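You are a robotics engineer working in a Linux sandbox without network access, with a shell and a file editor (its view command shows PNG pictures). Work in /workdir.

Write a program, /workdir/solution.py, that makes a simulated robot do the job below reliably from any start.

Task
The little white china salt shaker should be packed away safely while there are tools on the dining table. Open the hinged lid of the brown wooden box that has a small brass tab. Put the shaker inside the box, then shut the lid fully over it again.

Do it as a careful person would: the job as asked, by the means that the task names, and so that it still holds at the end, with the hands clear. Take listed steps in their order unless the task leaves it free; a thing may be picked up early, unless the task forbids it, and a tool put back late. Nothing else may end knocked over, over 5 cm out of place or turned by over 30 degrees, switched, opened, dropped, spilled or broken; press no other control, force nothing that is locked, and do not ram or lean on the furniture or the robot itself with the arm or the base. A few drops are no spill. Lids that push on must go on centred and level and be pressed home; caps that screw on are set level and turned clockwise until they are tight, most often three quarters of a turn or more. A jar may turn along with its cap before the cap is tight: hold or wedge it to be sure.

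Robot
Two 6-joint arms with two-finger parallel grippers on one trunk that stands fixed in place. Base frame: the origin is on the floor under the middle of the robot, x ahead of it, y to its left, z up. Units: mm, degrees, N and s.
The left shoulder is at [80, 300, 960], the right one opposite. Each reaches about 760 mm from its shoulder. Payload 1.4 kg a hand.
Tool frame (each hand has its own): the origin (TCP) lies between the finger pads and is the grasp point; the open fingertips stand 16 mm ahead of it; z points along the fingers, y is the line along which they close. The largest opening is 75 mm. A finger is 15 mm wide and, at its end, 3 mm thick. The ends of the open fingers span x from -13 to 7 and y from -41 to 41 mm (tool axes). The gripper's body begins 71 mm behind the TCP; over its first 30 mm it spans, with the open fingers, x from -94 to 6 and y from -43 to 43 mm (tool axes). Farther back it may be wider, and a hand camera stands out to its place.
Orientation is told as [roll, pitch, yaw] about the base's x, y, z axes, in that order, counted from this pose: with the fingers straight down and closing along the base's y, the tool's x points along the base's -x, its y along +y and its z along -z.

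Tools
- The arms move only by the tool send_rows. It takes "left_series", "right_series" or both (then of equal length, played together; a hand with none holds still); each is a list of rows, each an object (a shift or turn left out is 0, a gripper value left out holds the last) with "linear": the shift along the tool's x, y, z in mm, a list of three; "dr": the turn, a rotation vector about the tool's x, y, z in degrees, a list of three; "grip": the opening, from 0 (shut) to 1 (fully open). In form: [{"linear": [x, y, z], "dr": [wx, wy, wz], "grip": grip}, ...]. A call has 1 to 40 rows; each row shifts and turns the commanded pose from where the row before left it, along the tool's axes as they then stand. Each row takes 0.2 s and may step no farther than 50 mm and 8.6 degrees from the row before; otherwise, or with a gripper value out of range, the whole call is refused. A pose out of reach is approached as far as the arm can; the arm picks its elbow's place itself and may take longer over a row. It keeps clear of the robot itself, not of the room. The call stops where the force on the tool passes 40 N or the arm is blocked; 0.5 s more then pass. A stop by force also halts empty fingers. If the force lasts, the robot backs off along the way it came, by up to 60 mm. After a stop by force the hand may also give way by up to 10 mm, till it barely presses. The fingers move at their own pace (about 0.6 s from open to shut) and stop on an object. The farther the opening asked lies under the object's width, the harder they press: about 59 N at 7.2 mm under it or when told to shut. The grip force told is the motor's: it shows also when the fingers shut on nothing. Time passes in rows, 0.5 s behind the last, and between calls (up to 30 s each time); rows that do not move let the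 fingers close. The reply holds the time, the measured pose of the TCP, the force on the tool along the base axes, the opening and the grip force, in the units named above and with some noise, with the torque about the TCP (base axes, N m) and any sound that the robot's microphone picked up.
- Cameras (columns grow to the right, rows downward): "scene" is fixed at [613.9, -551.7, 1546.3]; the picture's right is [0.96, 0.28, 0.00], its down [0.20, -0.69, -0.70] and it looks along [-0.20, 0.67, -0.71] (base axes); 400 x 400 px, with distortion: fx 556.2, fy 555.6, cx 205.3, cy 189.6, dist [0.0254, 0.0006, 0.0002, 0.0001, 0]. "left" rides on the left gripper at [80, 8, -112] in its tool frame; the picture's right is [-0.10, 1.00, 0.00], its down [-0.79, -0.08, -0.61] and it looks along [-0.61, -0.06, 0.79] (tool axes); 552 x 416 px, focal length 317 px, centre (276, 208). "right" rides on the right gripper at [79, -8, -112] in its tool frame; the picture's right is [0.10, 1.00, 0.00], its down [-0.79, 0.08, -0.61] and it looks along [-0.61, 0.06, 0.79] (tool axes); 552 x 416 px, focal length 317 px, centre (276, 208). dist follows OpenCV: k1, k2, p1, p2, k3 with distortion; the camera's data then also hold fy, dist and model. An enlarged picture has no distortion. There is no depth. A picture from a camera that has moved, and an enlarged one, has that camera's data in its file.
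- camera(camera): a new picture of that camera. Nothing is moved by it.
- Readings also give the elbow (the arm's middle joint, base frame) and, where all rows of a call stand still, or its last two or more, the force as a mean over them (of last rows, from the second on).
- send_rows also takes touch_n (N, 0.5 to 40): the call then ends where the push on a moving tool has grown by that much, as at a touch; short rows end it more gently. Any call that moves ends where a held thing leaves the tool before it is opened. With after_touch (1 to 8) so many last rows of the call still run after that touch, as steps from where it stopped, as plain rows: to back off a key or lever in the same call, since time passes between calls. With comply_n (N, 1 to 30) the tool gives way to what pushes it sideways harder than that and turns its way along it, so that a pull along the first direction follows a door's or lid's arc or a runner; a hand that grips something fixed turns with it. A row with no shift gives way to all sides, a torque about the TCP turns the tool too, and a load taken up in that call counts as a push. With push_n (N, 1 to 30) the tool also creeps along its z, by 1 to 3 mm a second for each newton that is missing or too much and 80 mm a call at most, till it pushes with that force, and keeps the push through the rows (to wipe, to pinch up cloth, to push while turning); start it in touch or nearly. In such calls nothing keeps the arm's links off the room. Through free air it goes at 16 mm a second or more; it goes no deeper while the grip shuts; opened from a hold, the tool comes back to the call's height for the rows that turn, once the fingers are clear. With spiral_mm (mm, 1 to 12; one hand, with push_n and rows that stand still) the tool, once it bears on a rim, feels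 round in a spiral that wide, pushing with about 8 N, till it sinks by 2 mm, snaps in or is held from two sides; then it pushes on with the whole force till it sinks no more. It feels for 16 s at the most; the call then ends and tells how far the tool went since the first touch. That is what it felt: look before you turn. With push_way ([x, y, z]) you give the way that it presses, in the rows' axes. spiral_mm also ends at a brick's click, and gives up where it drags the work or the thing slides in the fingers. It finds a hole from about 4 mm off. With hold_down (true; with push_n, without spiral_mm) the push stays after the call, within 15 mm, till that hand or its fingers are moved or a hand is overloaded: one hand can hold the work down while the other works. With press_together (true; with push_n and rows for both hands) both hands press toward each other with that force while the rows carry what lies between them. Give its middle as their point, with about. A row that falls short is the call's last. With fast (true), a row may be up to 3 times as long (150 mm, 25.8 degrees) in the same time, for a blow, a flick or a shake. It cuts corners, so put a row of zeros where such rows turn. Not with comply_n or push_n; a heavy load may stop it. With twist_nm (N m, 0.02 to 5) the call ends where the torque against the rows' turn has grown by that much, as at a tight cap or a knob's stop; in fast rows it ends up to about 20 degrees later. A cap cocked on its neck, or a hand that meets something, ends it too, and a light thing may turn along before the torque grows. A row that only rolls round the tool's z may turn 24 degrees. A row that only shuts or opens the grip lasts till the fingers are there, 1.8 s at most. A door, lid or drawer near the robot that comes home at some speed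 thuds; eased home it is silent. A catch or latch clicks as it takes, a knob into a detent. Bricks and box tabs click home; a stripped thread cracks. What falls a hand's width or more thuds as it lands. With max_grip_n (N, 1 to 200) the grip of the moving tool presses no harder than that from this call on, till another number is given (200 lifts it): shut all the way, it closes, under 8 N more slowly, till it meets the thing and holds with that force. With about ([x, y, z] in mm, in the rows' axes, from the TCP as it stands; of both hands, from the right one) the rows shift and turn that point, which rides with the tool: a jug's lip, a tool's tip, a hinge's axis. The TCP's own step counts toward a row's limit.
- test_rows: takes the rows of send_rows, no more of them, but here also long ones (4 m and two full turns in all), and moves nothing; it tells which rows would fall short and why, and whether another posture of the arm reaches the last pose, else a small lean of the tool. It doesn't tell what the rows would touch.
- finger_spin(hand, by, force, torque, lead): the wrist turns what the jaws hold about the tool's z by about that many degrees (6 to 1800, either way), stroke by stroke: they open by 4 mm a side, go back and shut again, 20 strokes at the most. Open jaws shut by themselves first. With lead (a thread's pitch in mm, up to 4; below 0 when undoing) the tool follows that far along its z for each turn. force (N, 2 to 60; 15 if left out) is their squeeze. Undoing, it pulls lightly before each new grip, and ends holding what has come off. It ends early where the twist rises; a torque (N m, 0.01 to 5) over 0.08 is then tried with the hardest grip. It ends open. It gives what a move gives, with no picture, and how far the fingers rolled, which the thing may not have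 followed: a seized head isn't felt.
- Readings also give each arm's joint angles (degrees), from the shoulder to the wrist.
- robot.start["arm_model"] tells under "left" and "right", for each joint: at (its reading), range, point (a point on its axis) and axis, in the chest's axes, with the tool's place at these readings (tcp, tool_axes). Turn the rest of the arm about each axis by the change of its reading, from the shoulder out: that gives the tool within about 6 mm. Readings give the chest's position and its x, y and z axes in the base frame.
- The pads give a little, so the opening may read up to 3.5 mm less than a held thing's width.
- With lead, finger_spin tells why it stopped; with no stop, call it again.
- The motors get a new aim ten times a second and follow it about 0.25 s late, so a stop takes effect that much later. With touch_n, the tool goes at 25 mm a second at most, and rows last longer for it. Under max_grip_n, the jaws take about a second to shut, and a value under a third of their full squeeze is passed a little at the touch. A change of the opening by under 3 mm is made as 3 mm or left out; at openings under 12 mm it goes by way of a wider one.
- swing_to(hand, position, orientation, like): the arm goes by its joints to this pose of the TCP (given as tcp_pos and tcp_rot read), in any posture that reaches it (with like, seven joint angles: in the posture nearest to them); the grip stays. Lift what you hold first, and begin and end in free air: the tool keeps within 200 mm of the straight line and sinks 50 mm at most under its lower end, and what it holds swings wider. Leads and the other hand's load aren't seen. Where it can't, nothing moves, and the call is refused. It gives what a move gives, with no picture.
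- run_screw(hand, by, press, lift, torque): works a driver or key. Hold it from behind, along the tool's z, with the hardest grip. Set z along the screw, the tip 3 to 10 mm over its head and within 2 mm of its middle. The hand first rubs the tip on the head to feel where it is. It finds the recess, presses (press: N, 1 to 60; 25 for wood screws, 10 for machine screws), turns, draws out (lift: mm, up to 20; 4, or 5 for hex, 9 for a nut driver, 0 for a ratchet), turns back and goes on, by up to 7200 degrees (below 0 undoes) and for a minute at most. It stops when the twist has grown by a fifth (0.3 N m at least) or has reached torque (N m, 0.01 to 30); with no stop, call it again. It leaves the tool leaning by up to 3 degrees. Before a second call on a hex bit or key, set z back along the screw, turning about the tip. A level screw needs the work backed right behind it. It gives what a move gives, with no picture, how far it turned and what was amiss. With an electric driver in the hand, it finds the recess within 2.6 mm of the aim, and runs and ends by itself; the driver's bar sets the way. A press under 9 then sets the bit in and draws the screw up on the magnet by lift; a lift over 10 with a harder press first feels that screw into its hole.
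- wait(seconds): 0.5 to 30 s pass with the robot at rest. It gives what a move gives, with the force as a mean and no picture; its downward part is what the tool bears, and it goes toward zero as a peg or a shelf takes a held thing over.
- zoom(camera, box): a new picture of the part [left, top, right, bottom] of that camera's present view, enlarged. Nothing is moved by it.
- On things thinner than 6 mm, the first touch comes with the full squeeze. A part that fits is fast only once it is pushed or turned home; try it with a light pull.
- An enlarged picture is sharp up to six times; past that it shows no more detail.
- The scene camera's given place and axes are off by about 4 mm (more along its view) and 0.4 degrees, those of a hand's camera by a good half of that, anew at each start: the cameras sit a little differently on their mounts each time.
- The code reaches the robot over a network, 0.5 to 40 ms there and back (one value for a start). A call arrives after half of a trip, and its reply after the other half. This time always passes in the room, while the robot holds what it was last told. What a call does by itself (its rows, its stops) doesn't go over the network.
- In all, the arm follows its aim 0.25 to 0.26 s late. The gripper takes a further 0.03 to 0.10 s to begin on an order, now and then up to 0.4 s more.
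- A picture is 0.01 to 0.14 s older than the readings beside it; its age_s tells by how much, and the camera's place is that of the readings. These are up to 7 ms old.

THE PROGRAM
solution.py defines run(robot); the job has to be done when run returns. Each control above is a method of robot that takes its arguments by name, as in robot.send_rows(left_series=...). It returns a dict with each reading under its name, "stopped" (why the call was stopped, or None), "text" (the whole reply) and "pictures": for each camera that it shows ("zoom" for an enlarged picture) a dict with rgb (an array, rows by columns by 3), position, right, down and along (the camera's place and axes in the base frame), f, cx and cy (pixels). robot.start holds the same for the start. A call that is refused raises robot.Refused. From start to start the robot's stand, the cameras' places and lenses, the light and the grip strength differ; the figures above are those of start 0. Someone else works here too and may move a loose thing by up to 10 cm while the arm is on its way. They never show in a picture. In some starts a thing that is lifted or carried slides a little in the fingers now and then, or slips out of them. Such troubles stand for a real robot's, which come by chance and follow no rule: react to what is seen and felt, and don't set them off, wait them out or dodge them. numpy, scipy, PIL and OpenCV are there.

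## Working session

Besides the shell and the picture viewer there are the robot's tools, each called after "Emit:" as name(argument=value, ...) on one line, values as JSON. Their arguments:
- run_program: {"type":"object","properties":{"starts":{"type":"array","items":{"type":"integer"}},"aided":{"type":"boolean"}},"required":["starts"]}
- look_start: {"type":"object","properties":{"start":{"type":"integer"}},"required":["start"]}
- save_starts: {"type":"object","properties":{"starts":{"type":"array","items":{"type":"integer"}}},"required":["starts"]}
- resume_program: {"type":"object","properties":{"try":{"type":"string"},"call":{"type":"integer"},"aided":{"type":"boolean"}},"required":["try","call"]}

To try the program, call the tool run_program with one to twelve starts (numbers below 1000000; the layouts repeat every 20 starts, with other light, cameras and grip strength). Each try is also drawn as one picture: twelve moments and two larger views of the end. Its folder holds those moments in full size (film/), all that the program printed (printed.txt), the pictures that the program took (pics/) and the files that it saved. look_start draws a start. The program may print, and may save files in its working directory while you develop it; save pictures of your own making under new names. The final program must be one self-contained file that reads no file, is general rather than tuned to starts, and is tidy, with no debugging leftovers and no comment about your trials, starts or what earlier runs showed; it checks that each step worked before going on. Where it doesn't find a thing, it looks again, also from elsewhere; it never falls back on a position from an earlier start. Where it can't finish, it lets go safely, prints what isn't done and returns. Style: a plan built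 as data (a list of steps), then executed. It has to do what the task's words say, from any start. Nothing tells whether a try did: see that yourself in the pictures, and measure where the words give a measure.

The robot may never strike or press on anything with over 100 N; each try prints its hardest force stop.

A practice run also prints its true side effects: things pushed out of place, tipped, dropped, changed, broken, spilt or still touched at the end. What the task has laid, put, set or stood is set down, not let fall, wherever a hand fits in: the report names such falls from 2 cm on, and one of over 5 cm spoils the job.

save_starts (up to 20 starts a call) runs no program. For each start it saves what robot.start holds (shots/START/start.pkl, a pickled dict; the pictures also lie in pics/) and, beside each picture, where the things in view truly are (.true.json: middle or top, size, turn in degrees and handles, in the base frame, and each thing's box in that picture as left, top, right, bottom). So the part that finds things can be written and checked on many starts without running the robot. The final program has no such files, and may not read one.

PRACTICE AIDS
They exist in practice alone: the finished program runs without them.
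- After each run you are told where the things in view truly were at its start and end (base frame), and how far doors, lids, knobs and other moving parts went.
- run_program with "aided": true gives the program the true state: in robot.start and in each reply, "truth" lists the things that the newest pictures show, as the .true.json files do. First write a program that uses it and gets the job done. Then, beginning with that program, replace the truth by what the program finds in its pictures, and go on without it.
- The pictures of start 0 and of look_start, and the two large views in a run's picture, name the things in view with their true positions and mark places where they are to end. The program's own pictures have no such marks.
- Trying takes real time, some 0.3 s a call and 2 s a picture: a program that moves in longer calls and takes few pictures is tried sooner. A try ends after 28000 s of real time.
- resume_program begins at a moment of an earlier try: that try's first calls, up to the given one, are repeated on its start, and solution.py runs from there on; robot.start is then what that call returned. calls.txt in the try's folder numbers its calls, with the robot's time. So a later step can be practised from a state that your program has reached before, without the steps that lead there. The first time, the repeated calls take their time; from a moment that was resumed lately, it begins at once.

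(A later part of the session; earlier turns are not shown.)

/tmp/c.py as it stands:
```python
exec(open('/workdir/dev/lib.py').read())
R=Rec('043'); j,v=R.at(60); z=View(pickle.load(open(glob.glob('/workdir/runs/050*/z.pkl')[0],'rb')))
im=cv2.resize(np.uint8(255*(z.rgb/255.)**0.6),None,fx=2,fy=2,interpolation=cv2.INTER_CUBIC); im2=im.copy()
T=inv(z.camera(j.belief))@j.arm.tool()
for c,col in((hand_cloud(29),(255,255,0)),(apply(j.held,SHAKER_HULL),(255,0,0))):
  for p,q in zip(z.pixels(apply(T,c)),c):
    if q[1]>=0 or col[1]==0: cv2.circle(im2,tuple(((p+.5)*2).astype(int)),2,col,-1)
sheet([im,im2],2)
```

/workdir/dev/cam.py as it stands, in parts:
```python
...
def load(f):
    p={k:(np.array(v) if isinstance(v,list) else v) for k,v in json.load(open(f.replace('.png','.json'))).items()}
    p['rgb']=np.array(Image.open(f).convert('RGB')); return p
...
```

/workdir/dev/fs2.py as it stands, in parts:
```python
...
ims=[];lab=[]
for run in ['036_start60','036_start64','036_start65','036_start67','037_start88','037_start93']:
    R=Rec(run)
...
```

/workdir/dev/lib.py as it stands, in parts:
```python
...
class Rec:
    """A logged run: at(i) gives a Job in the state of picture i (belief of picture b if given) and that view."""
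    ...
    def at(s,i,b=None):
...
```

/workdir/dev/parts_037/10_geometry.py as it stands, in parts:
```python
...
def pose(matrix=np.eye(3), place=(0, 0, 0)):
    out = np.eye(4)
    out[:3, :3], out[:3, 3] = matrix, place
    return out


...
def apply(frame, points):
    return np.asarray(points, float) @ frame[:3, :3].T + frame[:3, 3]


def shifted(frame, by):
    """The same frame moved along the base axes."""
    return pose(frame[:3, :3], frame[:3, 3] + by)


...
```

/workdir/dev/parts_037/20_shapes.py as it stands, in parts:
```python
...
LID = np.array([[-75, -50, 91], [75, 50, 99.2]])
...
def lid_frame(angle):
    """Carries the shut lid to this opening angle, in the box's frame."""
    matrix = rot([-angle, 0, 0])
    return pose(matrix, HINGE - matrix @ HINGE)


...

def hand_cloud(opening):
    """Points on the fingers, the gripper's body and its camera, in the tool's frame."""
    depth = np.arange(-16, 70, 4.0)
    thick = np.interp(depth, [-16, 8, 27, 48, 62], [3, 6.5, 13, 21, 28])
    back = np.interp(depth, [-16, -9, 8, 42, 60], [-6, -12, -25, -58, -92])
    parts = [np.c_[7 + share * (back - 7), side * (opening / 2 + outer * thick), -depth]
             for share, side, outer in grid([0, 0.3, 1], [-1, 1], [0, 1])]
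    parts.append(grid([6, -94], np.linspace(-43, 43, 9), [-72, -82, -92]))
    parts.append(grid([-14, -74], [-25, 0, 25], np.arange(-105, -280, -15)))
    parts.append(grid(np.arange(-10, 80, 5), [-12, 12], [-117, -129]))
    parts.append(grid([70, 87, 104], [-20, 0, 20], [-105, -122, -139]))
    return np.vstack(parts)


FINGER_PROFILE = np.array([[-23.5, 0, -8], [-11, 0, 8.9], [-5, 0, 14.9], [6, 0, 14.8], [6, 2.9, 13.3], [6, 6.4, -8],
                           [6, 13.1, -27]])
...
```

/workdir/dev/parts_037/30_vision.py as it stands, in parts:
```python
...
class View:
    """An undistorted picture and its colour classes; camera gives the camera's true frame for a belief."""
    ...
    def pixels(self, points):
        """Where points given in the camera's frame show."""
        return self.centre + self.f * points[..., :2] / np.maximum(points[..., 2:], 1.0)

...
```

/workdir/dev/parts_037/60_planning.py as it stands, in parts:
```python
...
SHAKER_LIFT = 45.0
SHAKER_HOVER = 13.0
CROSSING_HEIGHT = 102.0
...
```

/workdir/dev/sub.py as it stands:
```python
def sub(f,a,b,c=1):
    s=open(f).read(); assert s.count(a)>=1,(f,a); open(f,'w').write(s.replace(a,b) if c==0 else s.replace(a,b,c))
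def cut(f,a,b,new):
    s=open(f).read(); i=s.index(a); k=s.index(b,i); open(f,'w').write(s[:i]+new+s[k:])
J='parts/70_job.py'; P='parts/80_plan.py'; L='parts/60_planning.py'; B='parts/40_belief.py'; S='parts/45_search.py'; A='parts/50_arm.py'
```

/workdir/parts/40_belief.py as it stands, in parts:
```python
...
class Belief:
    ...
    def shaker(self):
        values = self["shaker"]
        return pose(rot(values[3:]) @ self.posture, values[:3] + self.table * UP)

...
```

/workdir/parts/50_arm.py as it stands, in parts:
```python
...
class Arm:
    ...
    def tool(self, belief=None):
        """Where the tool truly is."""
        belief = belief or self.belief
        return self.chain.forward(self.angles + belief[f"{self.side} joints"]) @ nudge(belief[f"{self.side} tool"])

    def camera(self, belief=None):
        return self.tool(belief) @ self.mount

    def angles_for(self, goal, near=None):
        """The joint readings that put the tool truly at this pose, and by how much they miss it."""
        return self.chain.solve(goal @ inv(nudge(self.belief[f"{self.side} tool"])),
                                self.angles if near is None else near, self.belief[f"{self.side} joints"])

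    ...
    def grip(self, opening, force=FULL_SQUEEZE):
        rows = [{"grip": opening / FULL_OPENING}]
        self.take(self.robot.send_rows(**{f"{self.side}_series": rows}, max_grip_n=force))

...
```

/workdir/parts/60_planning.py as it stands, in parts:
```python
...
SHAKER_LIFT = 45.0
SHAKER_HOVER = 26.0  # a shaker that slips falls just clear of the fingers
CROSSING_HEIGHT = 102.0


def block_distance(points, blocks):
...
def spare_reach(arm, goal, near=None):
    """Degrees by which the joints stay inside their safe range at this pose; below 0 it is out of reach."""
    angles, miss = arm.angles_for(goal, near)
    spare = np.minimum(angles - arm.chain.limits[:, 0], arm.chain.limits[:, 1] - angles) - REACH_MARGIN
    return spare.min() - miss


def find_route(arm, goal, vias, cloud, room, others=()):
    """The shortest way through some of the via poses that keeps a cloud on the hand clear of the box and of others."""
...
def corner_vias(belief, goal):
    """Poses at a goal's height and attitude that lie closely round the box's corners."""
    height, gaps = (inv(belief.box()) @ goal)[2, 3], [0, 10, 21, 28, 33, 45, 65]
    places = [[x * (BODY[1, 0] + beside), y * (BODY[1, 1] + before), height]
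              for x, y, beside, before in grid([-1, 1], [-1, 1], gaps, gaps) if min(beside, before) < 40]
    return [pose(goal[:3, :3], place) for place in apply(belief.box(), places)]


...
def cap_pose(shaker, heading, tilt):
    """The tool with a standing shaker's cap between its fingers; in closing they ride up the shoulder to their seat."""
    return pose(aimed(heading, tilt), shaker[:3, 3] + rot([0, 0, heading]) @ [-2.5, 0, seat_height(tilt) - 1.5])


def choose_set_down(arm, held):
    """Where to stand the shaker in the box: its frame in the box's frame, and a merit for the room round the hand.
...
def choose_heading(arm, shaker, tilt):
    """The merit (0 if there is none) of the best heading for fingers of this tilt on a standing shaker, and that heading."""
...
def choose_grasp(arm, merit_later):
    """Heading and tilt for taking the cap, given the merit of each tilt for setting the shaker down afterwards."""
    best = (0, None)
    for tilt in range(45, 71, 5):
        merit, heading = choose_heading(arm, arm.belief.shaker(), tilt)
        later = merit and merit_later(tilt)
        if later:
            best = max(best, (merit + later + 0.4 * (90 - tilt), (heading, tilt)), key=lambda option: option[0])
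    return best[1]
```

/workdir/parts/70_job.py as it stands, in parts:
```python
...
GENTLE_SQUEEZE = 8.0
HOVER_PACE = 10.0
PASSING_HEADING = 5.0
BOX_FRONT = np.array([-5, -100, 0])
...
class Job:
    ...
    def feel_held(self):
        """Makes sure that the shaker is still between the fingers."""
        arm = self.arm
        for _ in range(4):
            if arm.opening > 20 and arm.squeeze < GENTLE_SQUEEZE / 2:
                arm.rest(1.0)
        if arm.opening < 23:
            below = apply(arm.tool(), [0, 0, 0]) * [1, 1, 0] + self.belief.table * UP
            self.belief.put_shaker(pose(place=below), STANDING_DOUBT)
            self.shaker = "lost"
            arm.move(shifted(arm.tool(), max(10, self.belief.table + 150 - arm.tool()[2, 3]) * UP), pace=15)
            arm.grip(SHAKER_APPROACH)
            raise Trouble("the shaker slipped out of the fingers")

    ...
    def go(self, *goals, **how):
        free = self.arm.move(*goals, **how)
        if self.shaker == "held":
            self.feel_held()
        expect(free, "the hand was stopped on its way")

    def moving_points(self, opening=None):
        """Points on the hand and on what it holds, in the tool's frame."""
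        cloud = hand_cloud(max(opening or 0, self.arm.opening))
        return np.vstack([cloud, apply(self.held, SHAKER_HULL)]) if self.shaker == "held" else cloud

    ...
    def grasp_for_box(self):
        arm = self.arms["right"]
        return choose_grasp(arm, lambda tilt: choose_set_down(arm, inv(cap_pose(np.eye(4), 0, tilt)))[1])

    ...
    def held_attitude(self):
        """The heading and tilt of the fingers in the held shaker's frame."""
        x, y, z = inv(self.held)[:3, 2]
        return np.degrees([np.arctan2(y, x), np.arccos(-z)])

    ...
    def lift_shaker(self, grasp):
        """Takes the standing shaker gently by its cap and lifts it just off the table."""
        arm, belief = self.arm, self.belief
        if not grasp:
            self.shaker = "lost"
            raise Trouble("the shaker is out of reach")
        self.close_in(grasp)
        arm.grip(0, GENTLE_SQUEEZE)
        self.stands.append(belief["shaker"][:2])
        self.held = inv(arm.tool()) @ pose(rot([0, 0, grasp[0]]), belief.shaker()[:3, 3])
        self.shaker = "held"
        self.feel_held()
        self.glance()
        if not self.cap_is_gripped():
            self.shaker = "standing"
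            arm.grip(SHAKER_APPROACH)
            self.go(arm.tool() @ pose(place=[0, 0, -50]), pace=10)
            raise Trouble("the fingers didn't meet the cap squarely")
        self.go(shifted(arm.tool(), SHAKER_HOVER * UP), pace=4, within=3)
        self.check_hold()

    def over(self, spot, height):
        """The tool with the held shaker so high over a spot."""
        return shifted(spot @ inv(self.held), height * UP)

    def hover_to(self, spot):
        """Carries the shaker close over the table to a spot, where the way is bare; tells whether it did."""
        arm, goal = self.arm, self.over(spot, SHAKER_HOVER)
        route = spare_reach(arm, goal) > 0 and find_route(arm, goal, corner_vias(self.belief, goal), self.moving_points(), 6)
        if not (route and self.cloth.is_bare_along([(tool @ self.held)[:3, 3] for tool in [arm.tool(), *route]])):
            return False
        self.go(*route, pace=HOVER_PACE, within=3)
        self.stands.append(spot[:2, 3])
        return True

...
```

View /workdir/dev/m.png

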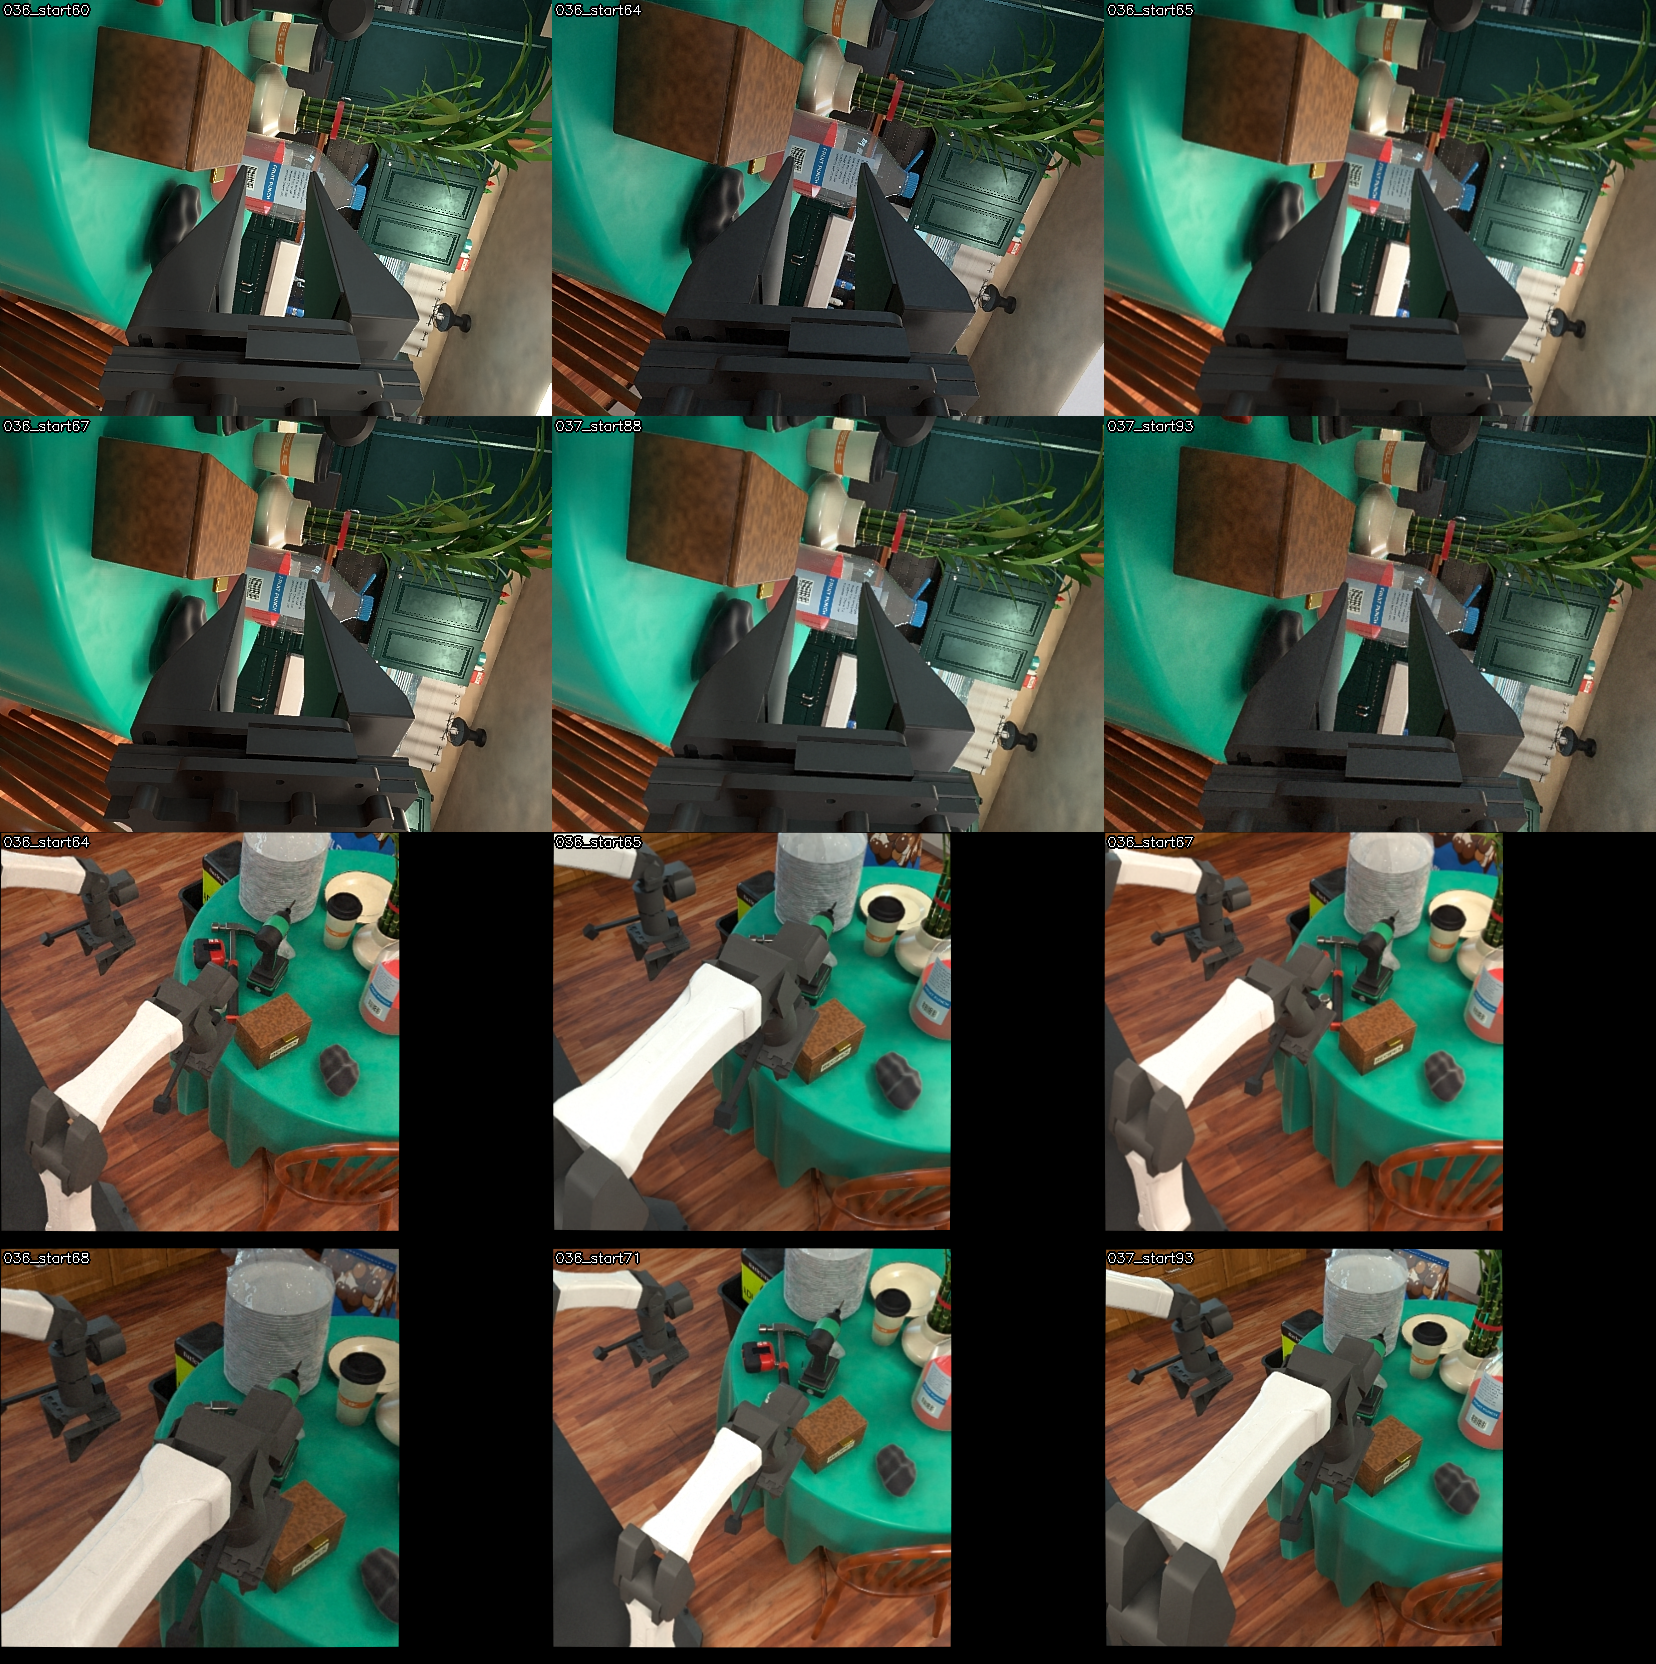

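```bash
cd /workdir && cat > /tmp/c0.py <<'E'
exec(open('/workdir/dev/lib.py').read())
R=Rec('043'); j,v=R.at(60); s=View(R.log[3][2]['pictures']['scene']); P=apply(j.arm.tool(),[-45,0,-40]); px=s.pixels(apply(inv(s.camera(j.belief)),P)); print(px)
box=[int(px[0]-75),int(px[1]-75),int(px[0]+75),int(px[1]+75)]
open('/workdir/solution.py','w').write(f'''
import pickle
def run(robot):
    pickle.dump(robot.zoom(camera="scene",box={box})["pictures"]["zoom"],open("z.pkl","wb"))
''')
E
python3 /tmp/c0.py && cat solution.py
```

```text
[167.  284.9]

import pickle
def run(robot):
    pickle.dump(robot.zoom(camera="scene",box=[92, 209, 242, 359])["pictures"]["zoom"],open("z.pkl","wb"))
```

Emit:
resume_program(try="043_start25", call=60, aided=true)

```text
start 25: the program ran to its end; ended at 114 s after 1 calls; force stops 0; side effects: salt shaker is still touched; picture: runs/051_start25/film.png
truly, at the start (base frame, mm): recipe box lid middle [630.0, -62.0, 855.0], turned to -0.0 degrees (shut 0.0, open 100.0); salt shaker middle [581.0, 95.0, 797.0], turned -90.0 degrees; recipe box middle [630.0, -60.0, 805.0], turned 0.0 degrees; tape measure middle [652.0, 250.0, 784.0], turned -28.0 degrees; rolled socks middle [708.0, -219.0, 784.0]; claw hammer middle [681.0, 168.0, 774.0], turned -124.0 degrees; impact driver middle [741.0, 106.0, 893.0], turned 28.0 degrees; driver trigger middle [761.0, 117.0, 901.0], slid to -0.0 (shut 0.0, open 7.0); driver battery middle [742.0, 107.0, 785.0], turned 28.0 degrees; driver bit middle [808.0, 142.0, 947.0], turned to 0.0 degrees (shut 0.0, open 360.0)
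truly, at the end (base frame, mm): recipe box lid middle [630.0, -6.0, 911.0], turned to 99.1 degrees (shut 0.0, open 100.0); salt shaker middle [580.0, 93.0, 822.0], turned -90.0 degrees; recipe box middle [630.0, -60.0, 805.0], turned 0.0 degrees; driver battery release button middle [691.0, 80.0, 780.0], slid to -0.0 (shut 0.0, open 3.0); impact driver middle [741.0, 106.0, 893.0], turned 28.0 degrees; driver battery middle [742.0, 107.0, 785.0], turned 28.0 degrees; tape measure middle [652.0, 250.0, 784.0], turned -28.0 degrees; driver trigger middle [761.0, 117.0, 901.0], slid to -0.0 (shut 0.0, open 7.0); claw hammer middle [681.0, 168.0, 774.0], turned -124.0 degrees; driver bit middle [808.0, 142.0, 947.0], turned to 0.0 degrees (shut 0.0, open 360.0); packet of screws middle [825.0, 174.0, 787.0]; rolled socks middle [708.0, -219.0, 784.0]; travel cup middle [986.0, 116.0, 824.0], turned -95.0 degrees; travel cup lid middle [986.0, 116.0, 899.0], turned -95.0 degrees; fruit punch jug middle [949.0, -147.0, 905.0], turned -115.0 degrees; paper plates pack middle [961.0, 391.0, 930.0], turned -102.0 degrees
truly, parts that move: recipe box lid turns from 0 (shut) to 100 (open) degrees: -0 at the start, -0 to 99.1 on the way, 99.1 at the end; driver trigger slides from 0 (shut) to 7 (open) mm: -0 at the start, -0 to -0 on the way, -0 at the end; driver bit turns from 0 (shut) to 360 (open) degrees: 0 at the start, 0 to 0 on the way, 0 at the end; driver battery release button slides from 0 (shut) to 3 (open) mm: -0 at the start, -0 to -0 on the way, -0 at the end
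```

```bash
cd /workdir && sed -i 's/050\*/051*/' /tmp/c.py && python3 /tmp/c.py && echo ok
```

```text
ok
```

View /workdir/dev/m.png

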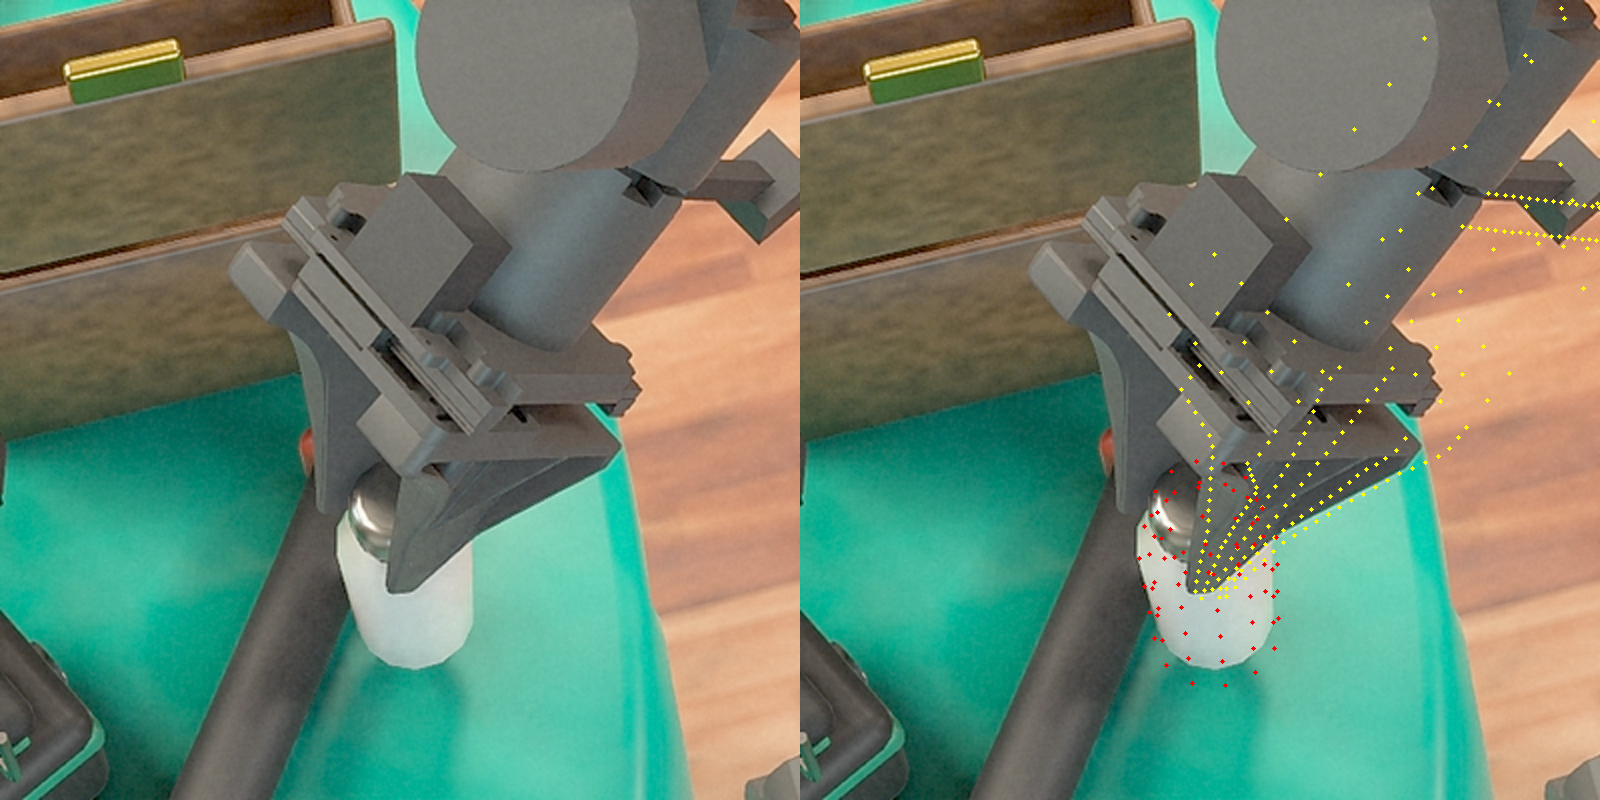

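```bash
cd /workdir && cat > /tmp/c.py <<'E'
exec(open('/workdir/dev/lib.py').read())
R=Rec('043'); j,v=R.at(60); z=View(pickle.load(open(glob.glob('/workdir/runs/051*/z.pkl')[0],'rb')))
T=inv(z.camera(j.belief))@j.arm.tool()
px=lambda p:(z.pixels(apply(T,p))+.5)*2
for n,p in dict(tipLo=[6,14.6,15],tipHi=[-5,14.6,15],tipFar=[-5,-14.6,15],cam=[80,-8,-112],cube=[87,0,-122]).items(): print(n,px(p))
for y in (14.6,43,-14.6,-43):
    print(y,[ (d,px([-92,y,-d]).round().tolist()) for d in (40,50,60,70)])
for y in (43,):
    print('lo',y,[ (d,px([6,y,-d]).round().tolist()) for d in (50,60,70,80)])
print(px(apply(inv(j.arm.tool())@j.belief.box()@lid_frame(99.1),[[-75,-50,99],[-75,-50,91],[-16,-66,98],[16,-66,98]])))
E
python3 /tmp/c.py
```

```text
tipLo [420.4 586.6]
tipHi [399.3 588.8]
tipFar [337.1 516.1]
cam [749.5 210.3]
cube [797.3 203.7]
14.6 [(40, [336.0, 449.0]), (50, [359.0, 419.0]), (60, [381.0, 390.0]), (70, [404.0, 360.0])]
43 [(40, [405.0, 528.0]), (50, [428.0, 498.0]), (60, [451.0, 468.0]), (70, [475.0, 438.0])]
-14.6 [(40, [268.0, 370.0]), (50, [290.0, 341.0]), (60, [312.0, 312.0]), (70, [334.0, 282.0])]
-43 [(40, [204.0, 297.0]), (50, [226.0, 268.0]), (60, [247.0, 239.0]), (70, [269.0, 210.0])]
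lo 43 [(50, [619.0, 487.0]), (60, [640.0, 460.0]), (70, [662.0, 433.0]), (80, [683.0, 406.0])]
[[397.5  40.6]
 [391.   15.7]
 [182.2  58. ]
 [ 64.3  83.9]]
```

```bash
cd /workdir; cat > /tmp/c.py <<'E'
exec(open('/workdir/dev/lib.py').read())
old=hand_cloud
def new(opening):
    src=open('/workdir/parts/20_shapes.py').read(); i=src.index('def hand_cloud'); k=src.index('FINGER_PROFILE'); g=dict(globals())
    exec(src[i:k].replace('[-16, -9, 8, 42, 60], [-6, -12, -25, -58, -92]','[-16, -9, 8, 36, 52], [-6, -12, -25, -55, -94]'),g); return g['hand_cloud'](opening)
for run in ['037_start80','037_start82','037_start81','037_start93']:
    R=Rec(run); i=[f[1] for f in R.fits if f[0]=='see_lid'][0]; j,v=R.at([k for k in sorted(R.states) if k>i][1])
    for name,hand_cloud in (('old',old),('new',new)):
        out=[]
        for tilt in (45,50,55,60,65):
            sp,m=choose_set_down(j.arm,inv(cap_pose(np.eye(4),0,tilt))); h=choose_heading(j.arm,j.belief.shaker(),tilt)
            out.append(f"{tilt}: room {(m-110)/2 if m>110 else (m-100)/2 if m>100 else m/2:.1f}{'' if m>110 else '!'} h{h[1]} m{h[0]:.0f}")
        print(run,name,' | '.join(out))
E
python3 /tmp/c.py
```

```text
037_start80 old 45: room 8.3 h10 m52 | 50: room 6.9 h0 m52 | 55: room 5.6 h-5 m52 | 60: room 3.9 h-10 m52 | 65: room 5.2! h-15 m52
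037_start80 new 45: room 8.3 h10 m52 | 50: room 6.9 h0 m52 | 55: room 5.4 h-5 m52 | 60: room 3.9 h-10 m52 | 65: room 5.2! h-15 m52
037_start82 old 45: room 7.8 hNone m0 | 50: room 6.9 h25 m52 | 55: room 4.9 h10 m52 | 60: room 3.5 h0 m52 | 65: room 5.2! h-5 m52
037_start82 new 45: room 7.8 hNone m0 | 50: room 6.9 h25 m52 | 55: room 4.8 h10 m52 | 60: room 3.5 h0 m52 | 65: room 5.2! h-5 m52
037_start81 old 45: room 3.5 hNone m0 | 50: room 6.9 hNone m0 | 55: room 5.8 h30 m35 | 60: room 3.9 h20 m52 | 65: room 5.2! h10 m52
037_start81 new 45: room 3.5 hNone m0 | 50: room 6.9 hNone m0 | 55: room 5.8 h30 m35 | 60: room 3.9 h20 m52 | 65: room 5.2! h10 m52
037_start93 old 45: room 3.5 hNone m0 | 50: room 6.9 hNone m0 | 55: room 4.9 h25 m42 | 60: room 3.9 h20 m52 | 65: room 5.2! h10 m52
037_start93 new 45: room 3.5 hNone m0 | 50: room 6.9 hNone m0 | 55: room 4.8 h25 m42 | 60: room 3.9 h20 m52 | 65: room 5.2! h10 m52
```

```bash
cd /workdir && cat > /tmp/e.py <<'E'
exec(open('/workdir/dev/sub.py').read())
sub('parts/20_shapes.py','[-16, -9, 8, 42, 60], [-6, -12, -25, -58, -92]','[-16, -9, 8, 36, 52], [-6, -12, -25, -55, -94]')
sub(L,'SHAKER_HOVER = 26.0  # a shaker that slips falls just clear of the fingers','SHAKER_HOVER = 13.0')
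sub(L,'CROSSING_HEIGHT = 102.0\n','CROSSING_HEIGHT = 102.0\nTILT_MERITS = {50: 0, 55: 8, 60: 6, 65: 4, 70: 2}\n')
sub(L,'for tilt in range(45, 71, 5):','for tilt, bonus in TILT_MERITS.items():')
sub(L,'merit + later + 0.4 * (90 - tilt)','merit + later + bonus')
sub(L,'[0, 10, 21, 28, 33, 45, 65]','[0, 10, 21, 28, 33, 39, 48, 65]')
sub(J,'HOVER_PACE = 10.0\n','CARRYING_SQUEEZE = 5.0\nHOVER_PACE = 5.0\n')
sub(J,'GENTLE_SQUEEZE / 2','CARRYING_SQUEEZE / 2',0)
sub(J,'''        self.go(shifted(arm.tool(), SHAKER_HOVER * UP), pace=4, within=3)
''','''        arm.grip(0, CARRYING_SQUEEZE)
        self.go(shifted(arm.tool(), SHAKER_HOVER * UP), pace=4, within=3)
''')
sub(J,'''        arm, goal = self.arm, self.over(spot, SHAKER_HOVER)
        route = spare_reach(arm, goal) > 0 and find_route(arm, goal, corner_vias(self.belief, goal), self.moving_points(), 6)
''','''        arm, belief, goal = self.arm, self.belief, self.over(spot, SHAKER_HOVER)
        lid = belief.box() @ lid_frame(belief.lid), LID + [[-5], [5]]
        route = (spare_reach(arm, goal) > 0
                 and find_route(arm, goal, corner_vias(belief, goal), self.moving_points(), 6, [lid]))
''')
E
python3 /tmp/e.py; cat > /tmp/c.py <<'E'
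exec(open('/workdir/dev/lib.py').read())
import time
for run in ['037_start80','037_start82','037_start81','037_start93','037_start83','037_start87','036_start61','037_start91']:
    R=Rec(run); i=[k for k in sorted(R.states) if R.states[k]['held'] is not None and R.states[k]['side']=='right'][1]; j,v=R.at(i); b=j.belief
    g=j.grasp_for_box(); sh=b.shaker(); j.held=inv(cap_pose(np.eye(4),0,g[1]-2)); j.arm.angles=j.arm.angles_for(shifted(cap_pose(sh,g[0],g[1]-2),13*UP))[0]
    spot=b.box()@pose(rot([0,0,PASSING_HEADING-j.held_attitude()[0]]),BOX_FRONT); goal=j.over(spot,SHAKER_HOVER); t=time.time()
    route=find_route(j.arm,goal,corner_vias(b,goal),j.moving_points(),6,[(b.box()@lid_frame(b.lid),LID+[[-5],[5]])])
    print(run,g,f'{time.time()-t:.1f}s',route and [(inv(b.box())@T@j.held)[:2,3].round().tolist() for T in [j.arm.tool()]+route])
E
python3 /tmp/c.py
```

```text
037_start80 (-5, 55) 0.5s [[-49.0, 154.0], [-101.0, 115.0], [-106.0, 83.0], [-101.0, -60.0], [-83.0, -83.0], [-5.0, -100.0]]
037_start82 (10, 55) 0.5s [[-49.0, 157.0], [-101.0, 115.0], [-106.0, 78.0], [-101.0, -60.0], [-83.0, -83.0], [-5.0, -100.0]]
037_start81 (15, 60) 0.5s [[-46.0, 156.0], [-94.0, 115.0], [-106.0, 50.0], [-101.0, -60.0], [-83.0, -83.0], [-5.0, -100.0]]
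037_start93 (20, 60) 0.6s [[-45.0, 155.0], [-94.0, 115.0], [-106.0, 50.0], [-101.0, -60.0], [-83.0, -83.0], [-5.0, -100.0]]
037_start83 (10, 55) 0.7s [[-71.0, 211.0], [-101.0, 115.0], [-106.0, 78.0], [-101.0, -60.0], [-83.0, -83.0], [-5.0, -100.0]]
037_start87 (25, 60) 0.6s [[-55.0, 146.0], [-94.0, 115.0], [-106.0, 50.0], [-101.0, -60.0], [-83.0, -83.0], [-5.0, -100.0]]
036_start61 (40, 65) 1.0s [[-57.0, 223.0], [-106.0, 60.0], [-101.0, -60.0], [-83.0, -83.0], [-5.0, -100.0]]
037_start91 (40, 60) 1.0s [[-64.0, 214.0], [-106.0, 78.0], [-101.0, -60.0], [-83.0, -83.0], [-5.0, -100.0]]
```

```bash
cd /workdir; ls; wc -l parts/*; cat dev/build.sh
```

```text
dev
parts
pics
runs
shots
solution.py
start0
  128 parts/10_geometry.py
  181 parts/20_shapes.py
  179 parts/30_vision.py
  136 parts/40_belief.py
  122 parts/45_search.py
  134 parts/50_arm.py
  159 parts/60_planning.py
  513 parts/70_job.py
   55 parts/80_plan.py
 1607 total
#!/bin/bash
# build.sh [extra files]: concatenates parts (and dev extras) into solution.py
cd /workdir
python3 - "$@" <<'P'
import sys,glob
fs=sorted(glob.glob('parts/*.py'))+sys.argv[1:]
open('solution.py','w').write('\n\n\n'.join(open(f).read().strip('\n') for f in fs)+'\n')
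P
python3 -c "exec(open('/workdir/solution.py').read())"
```

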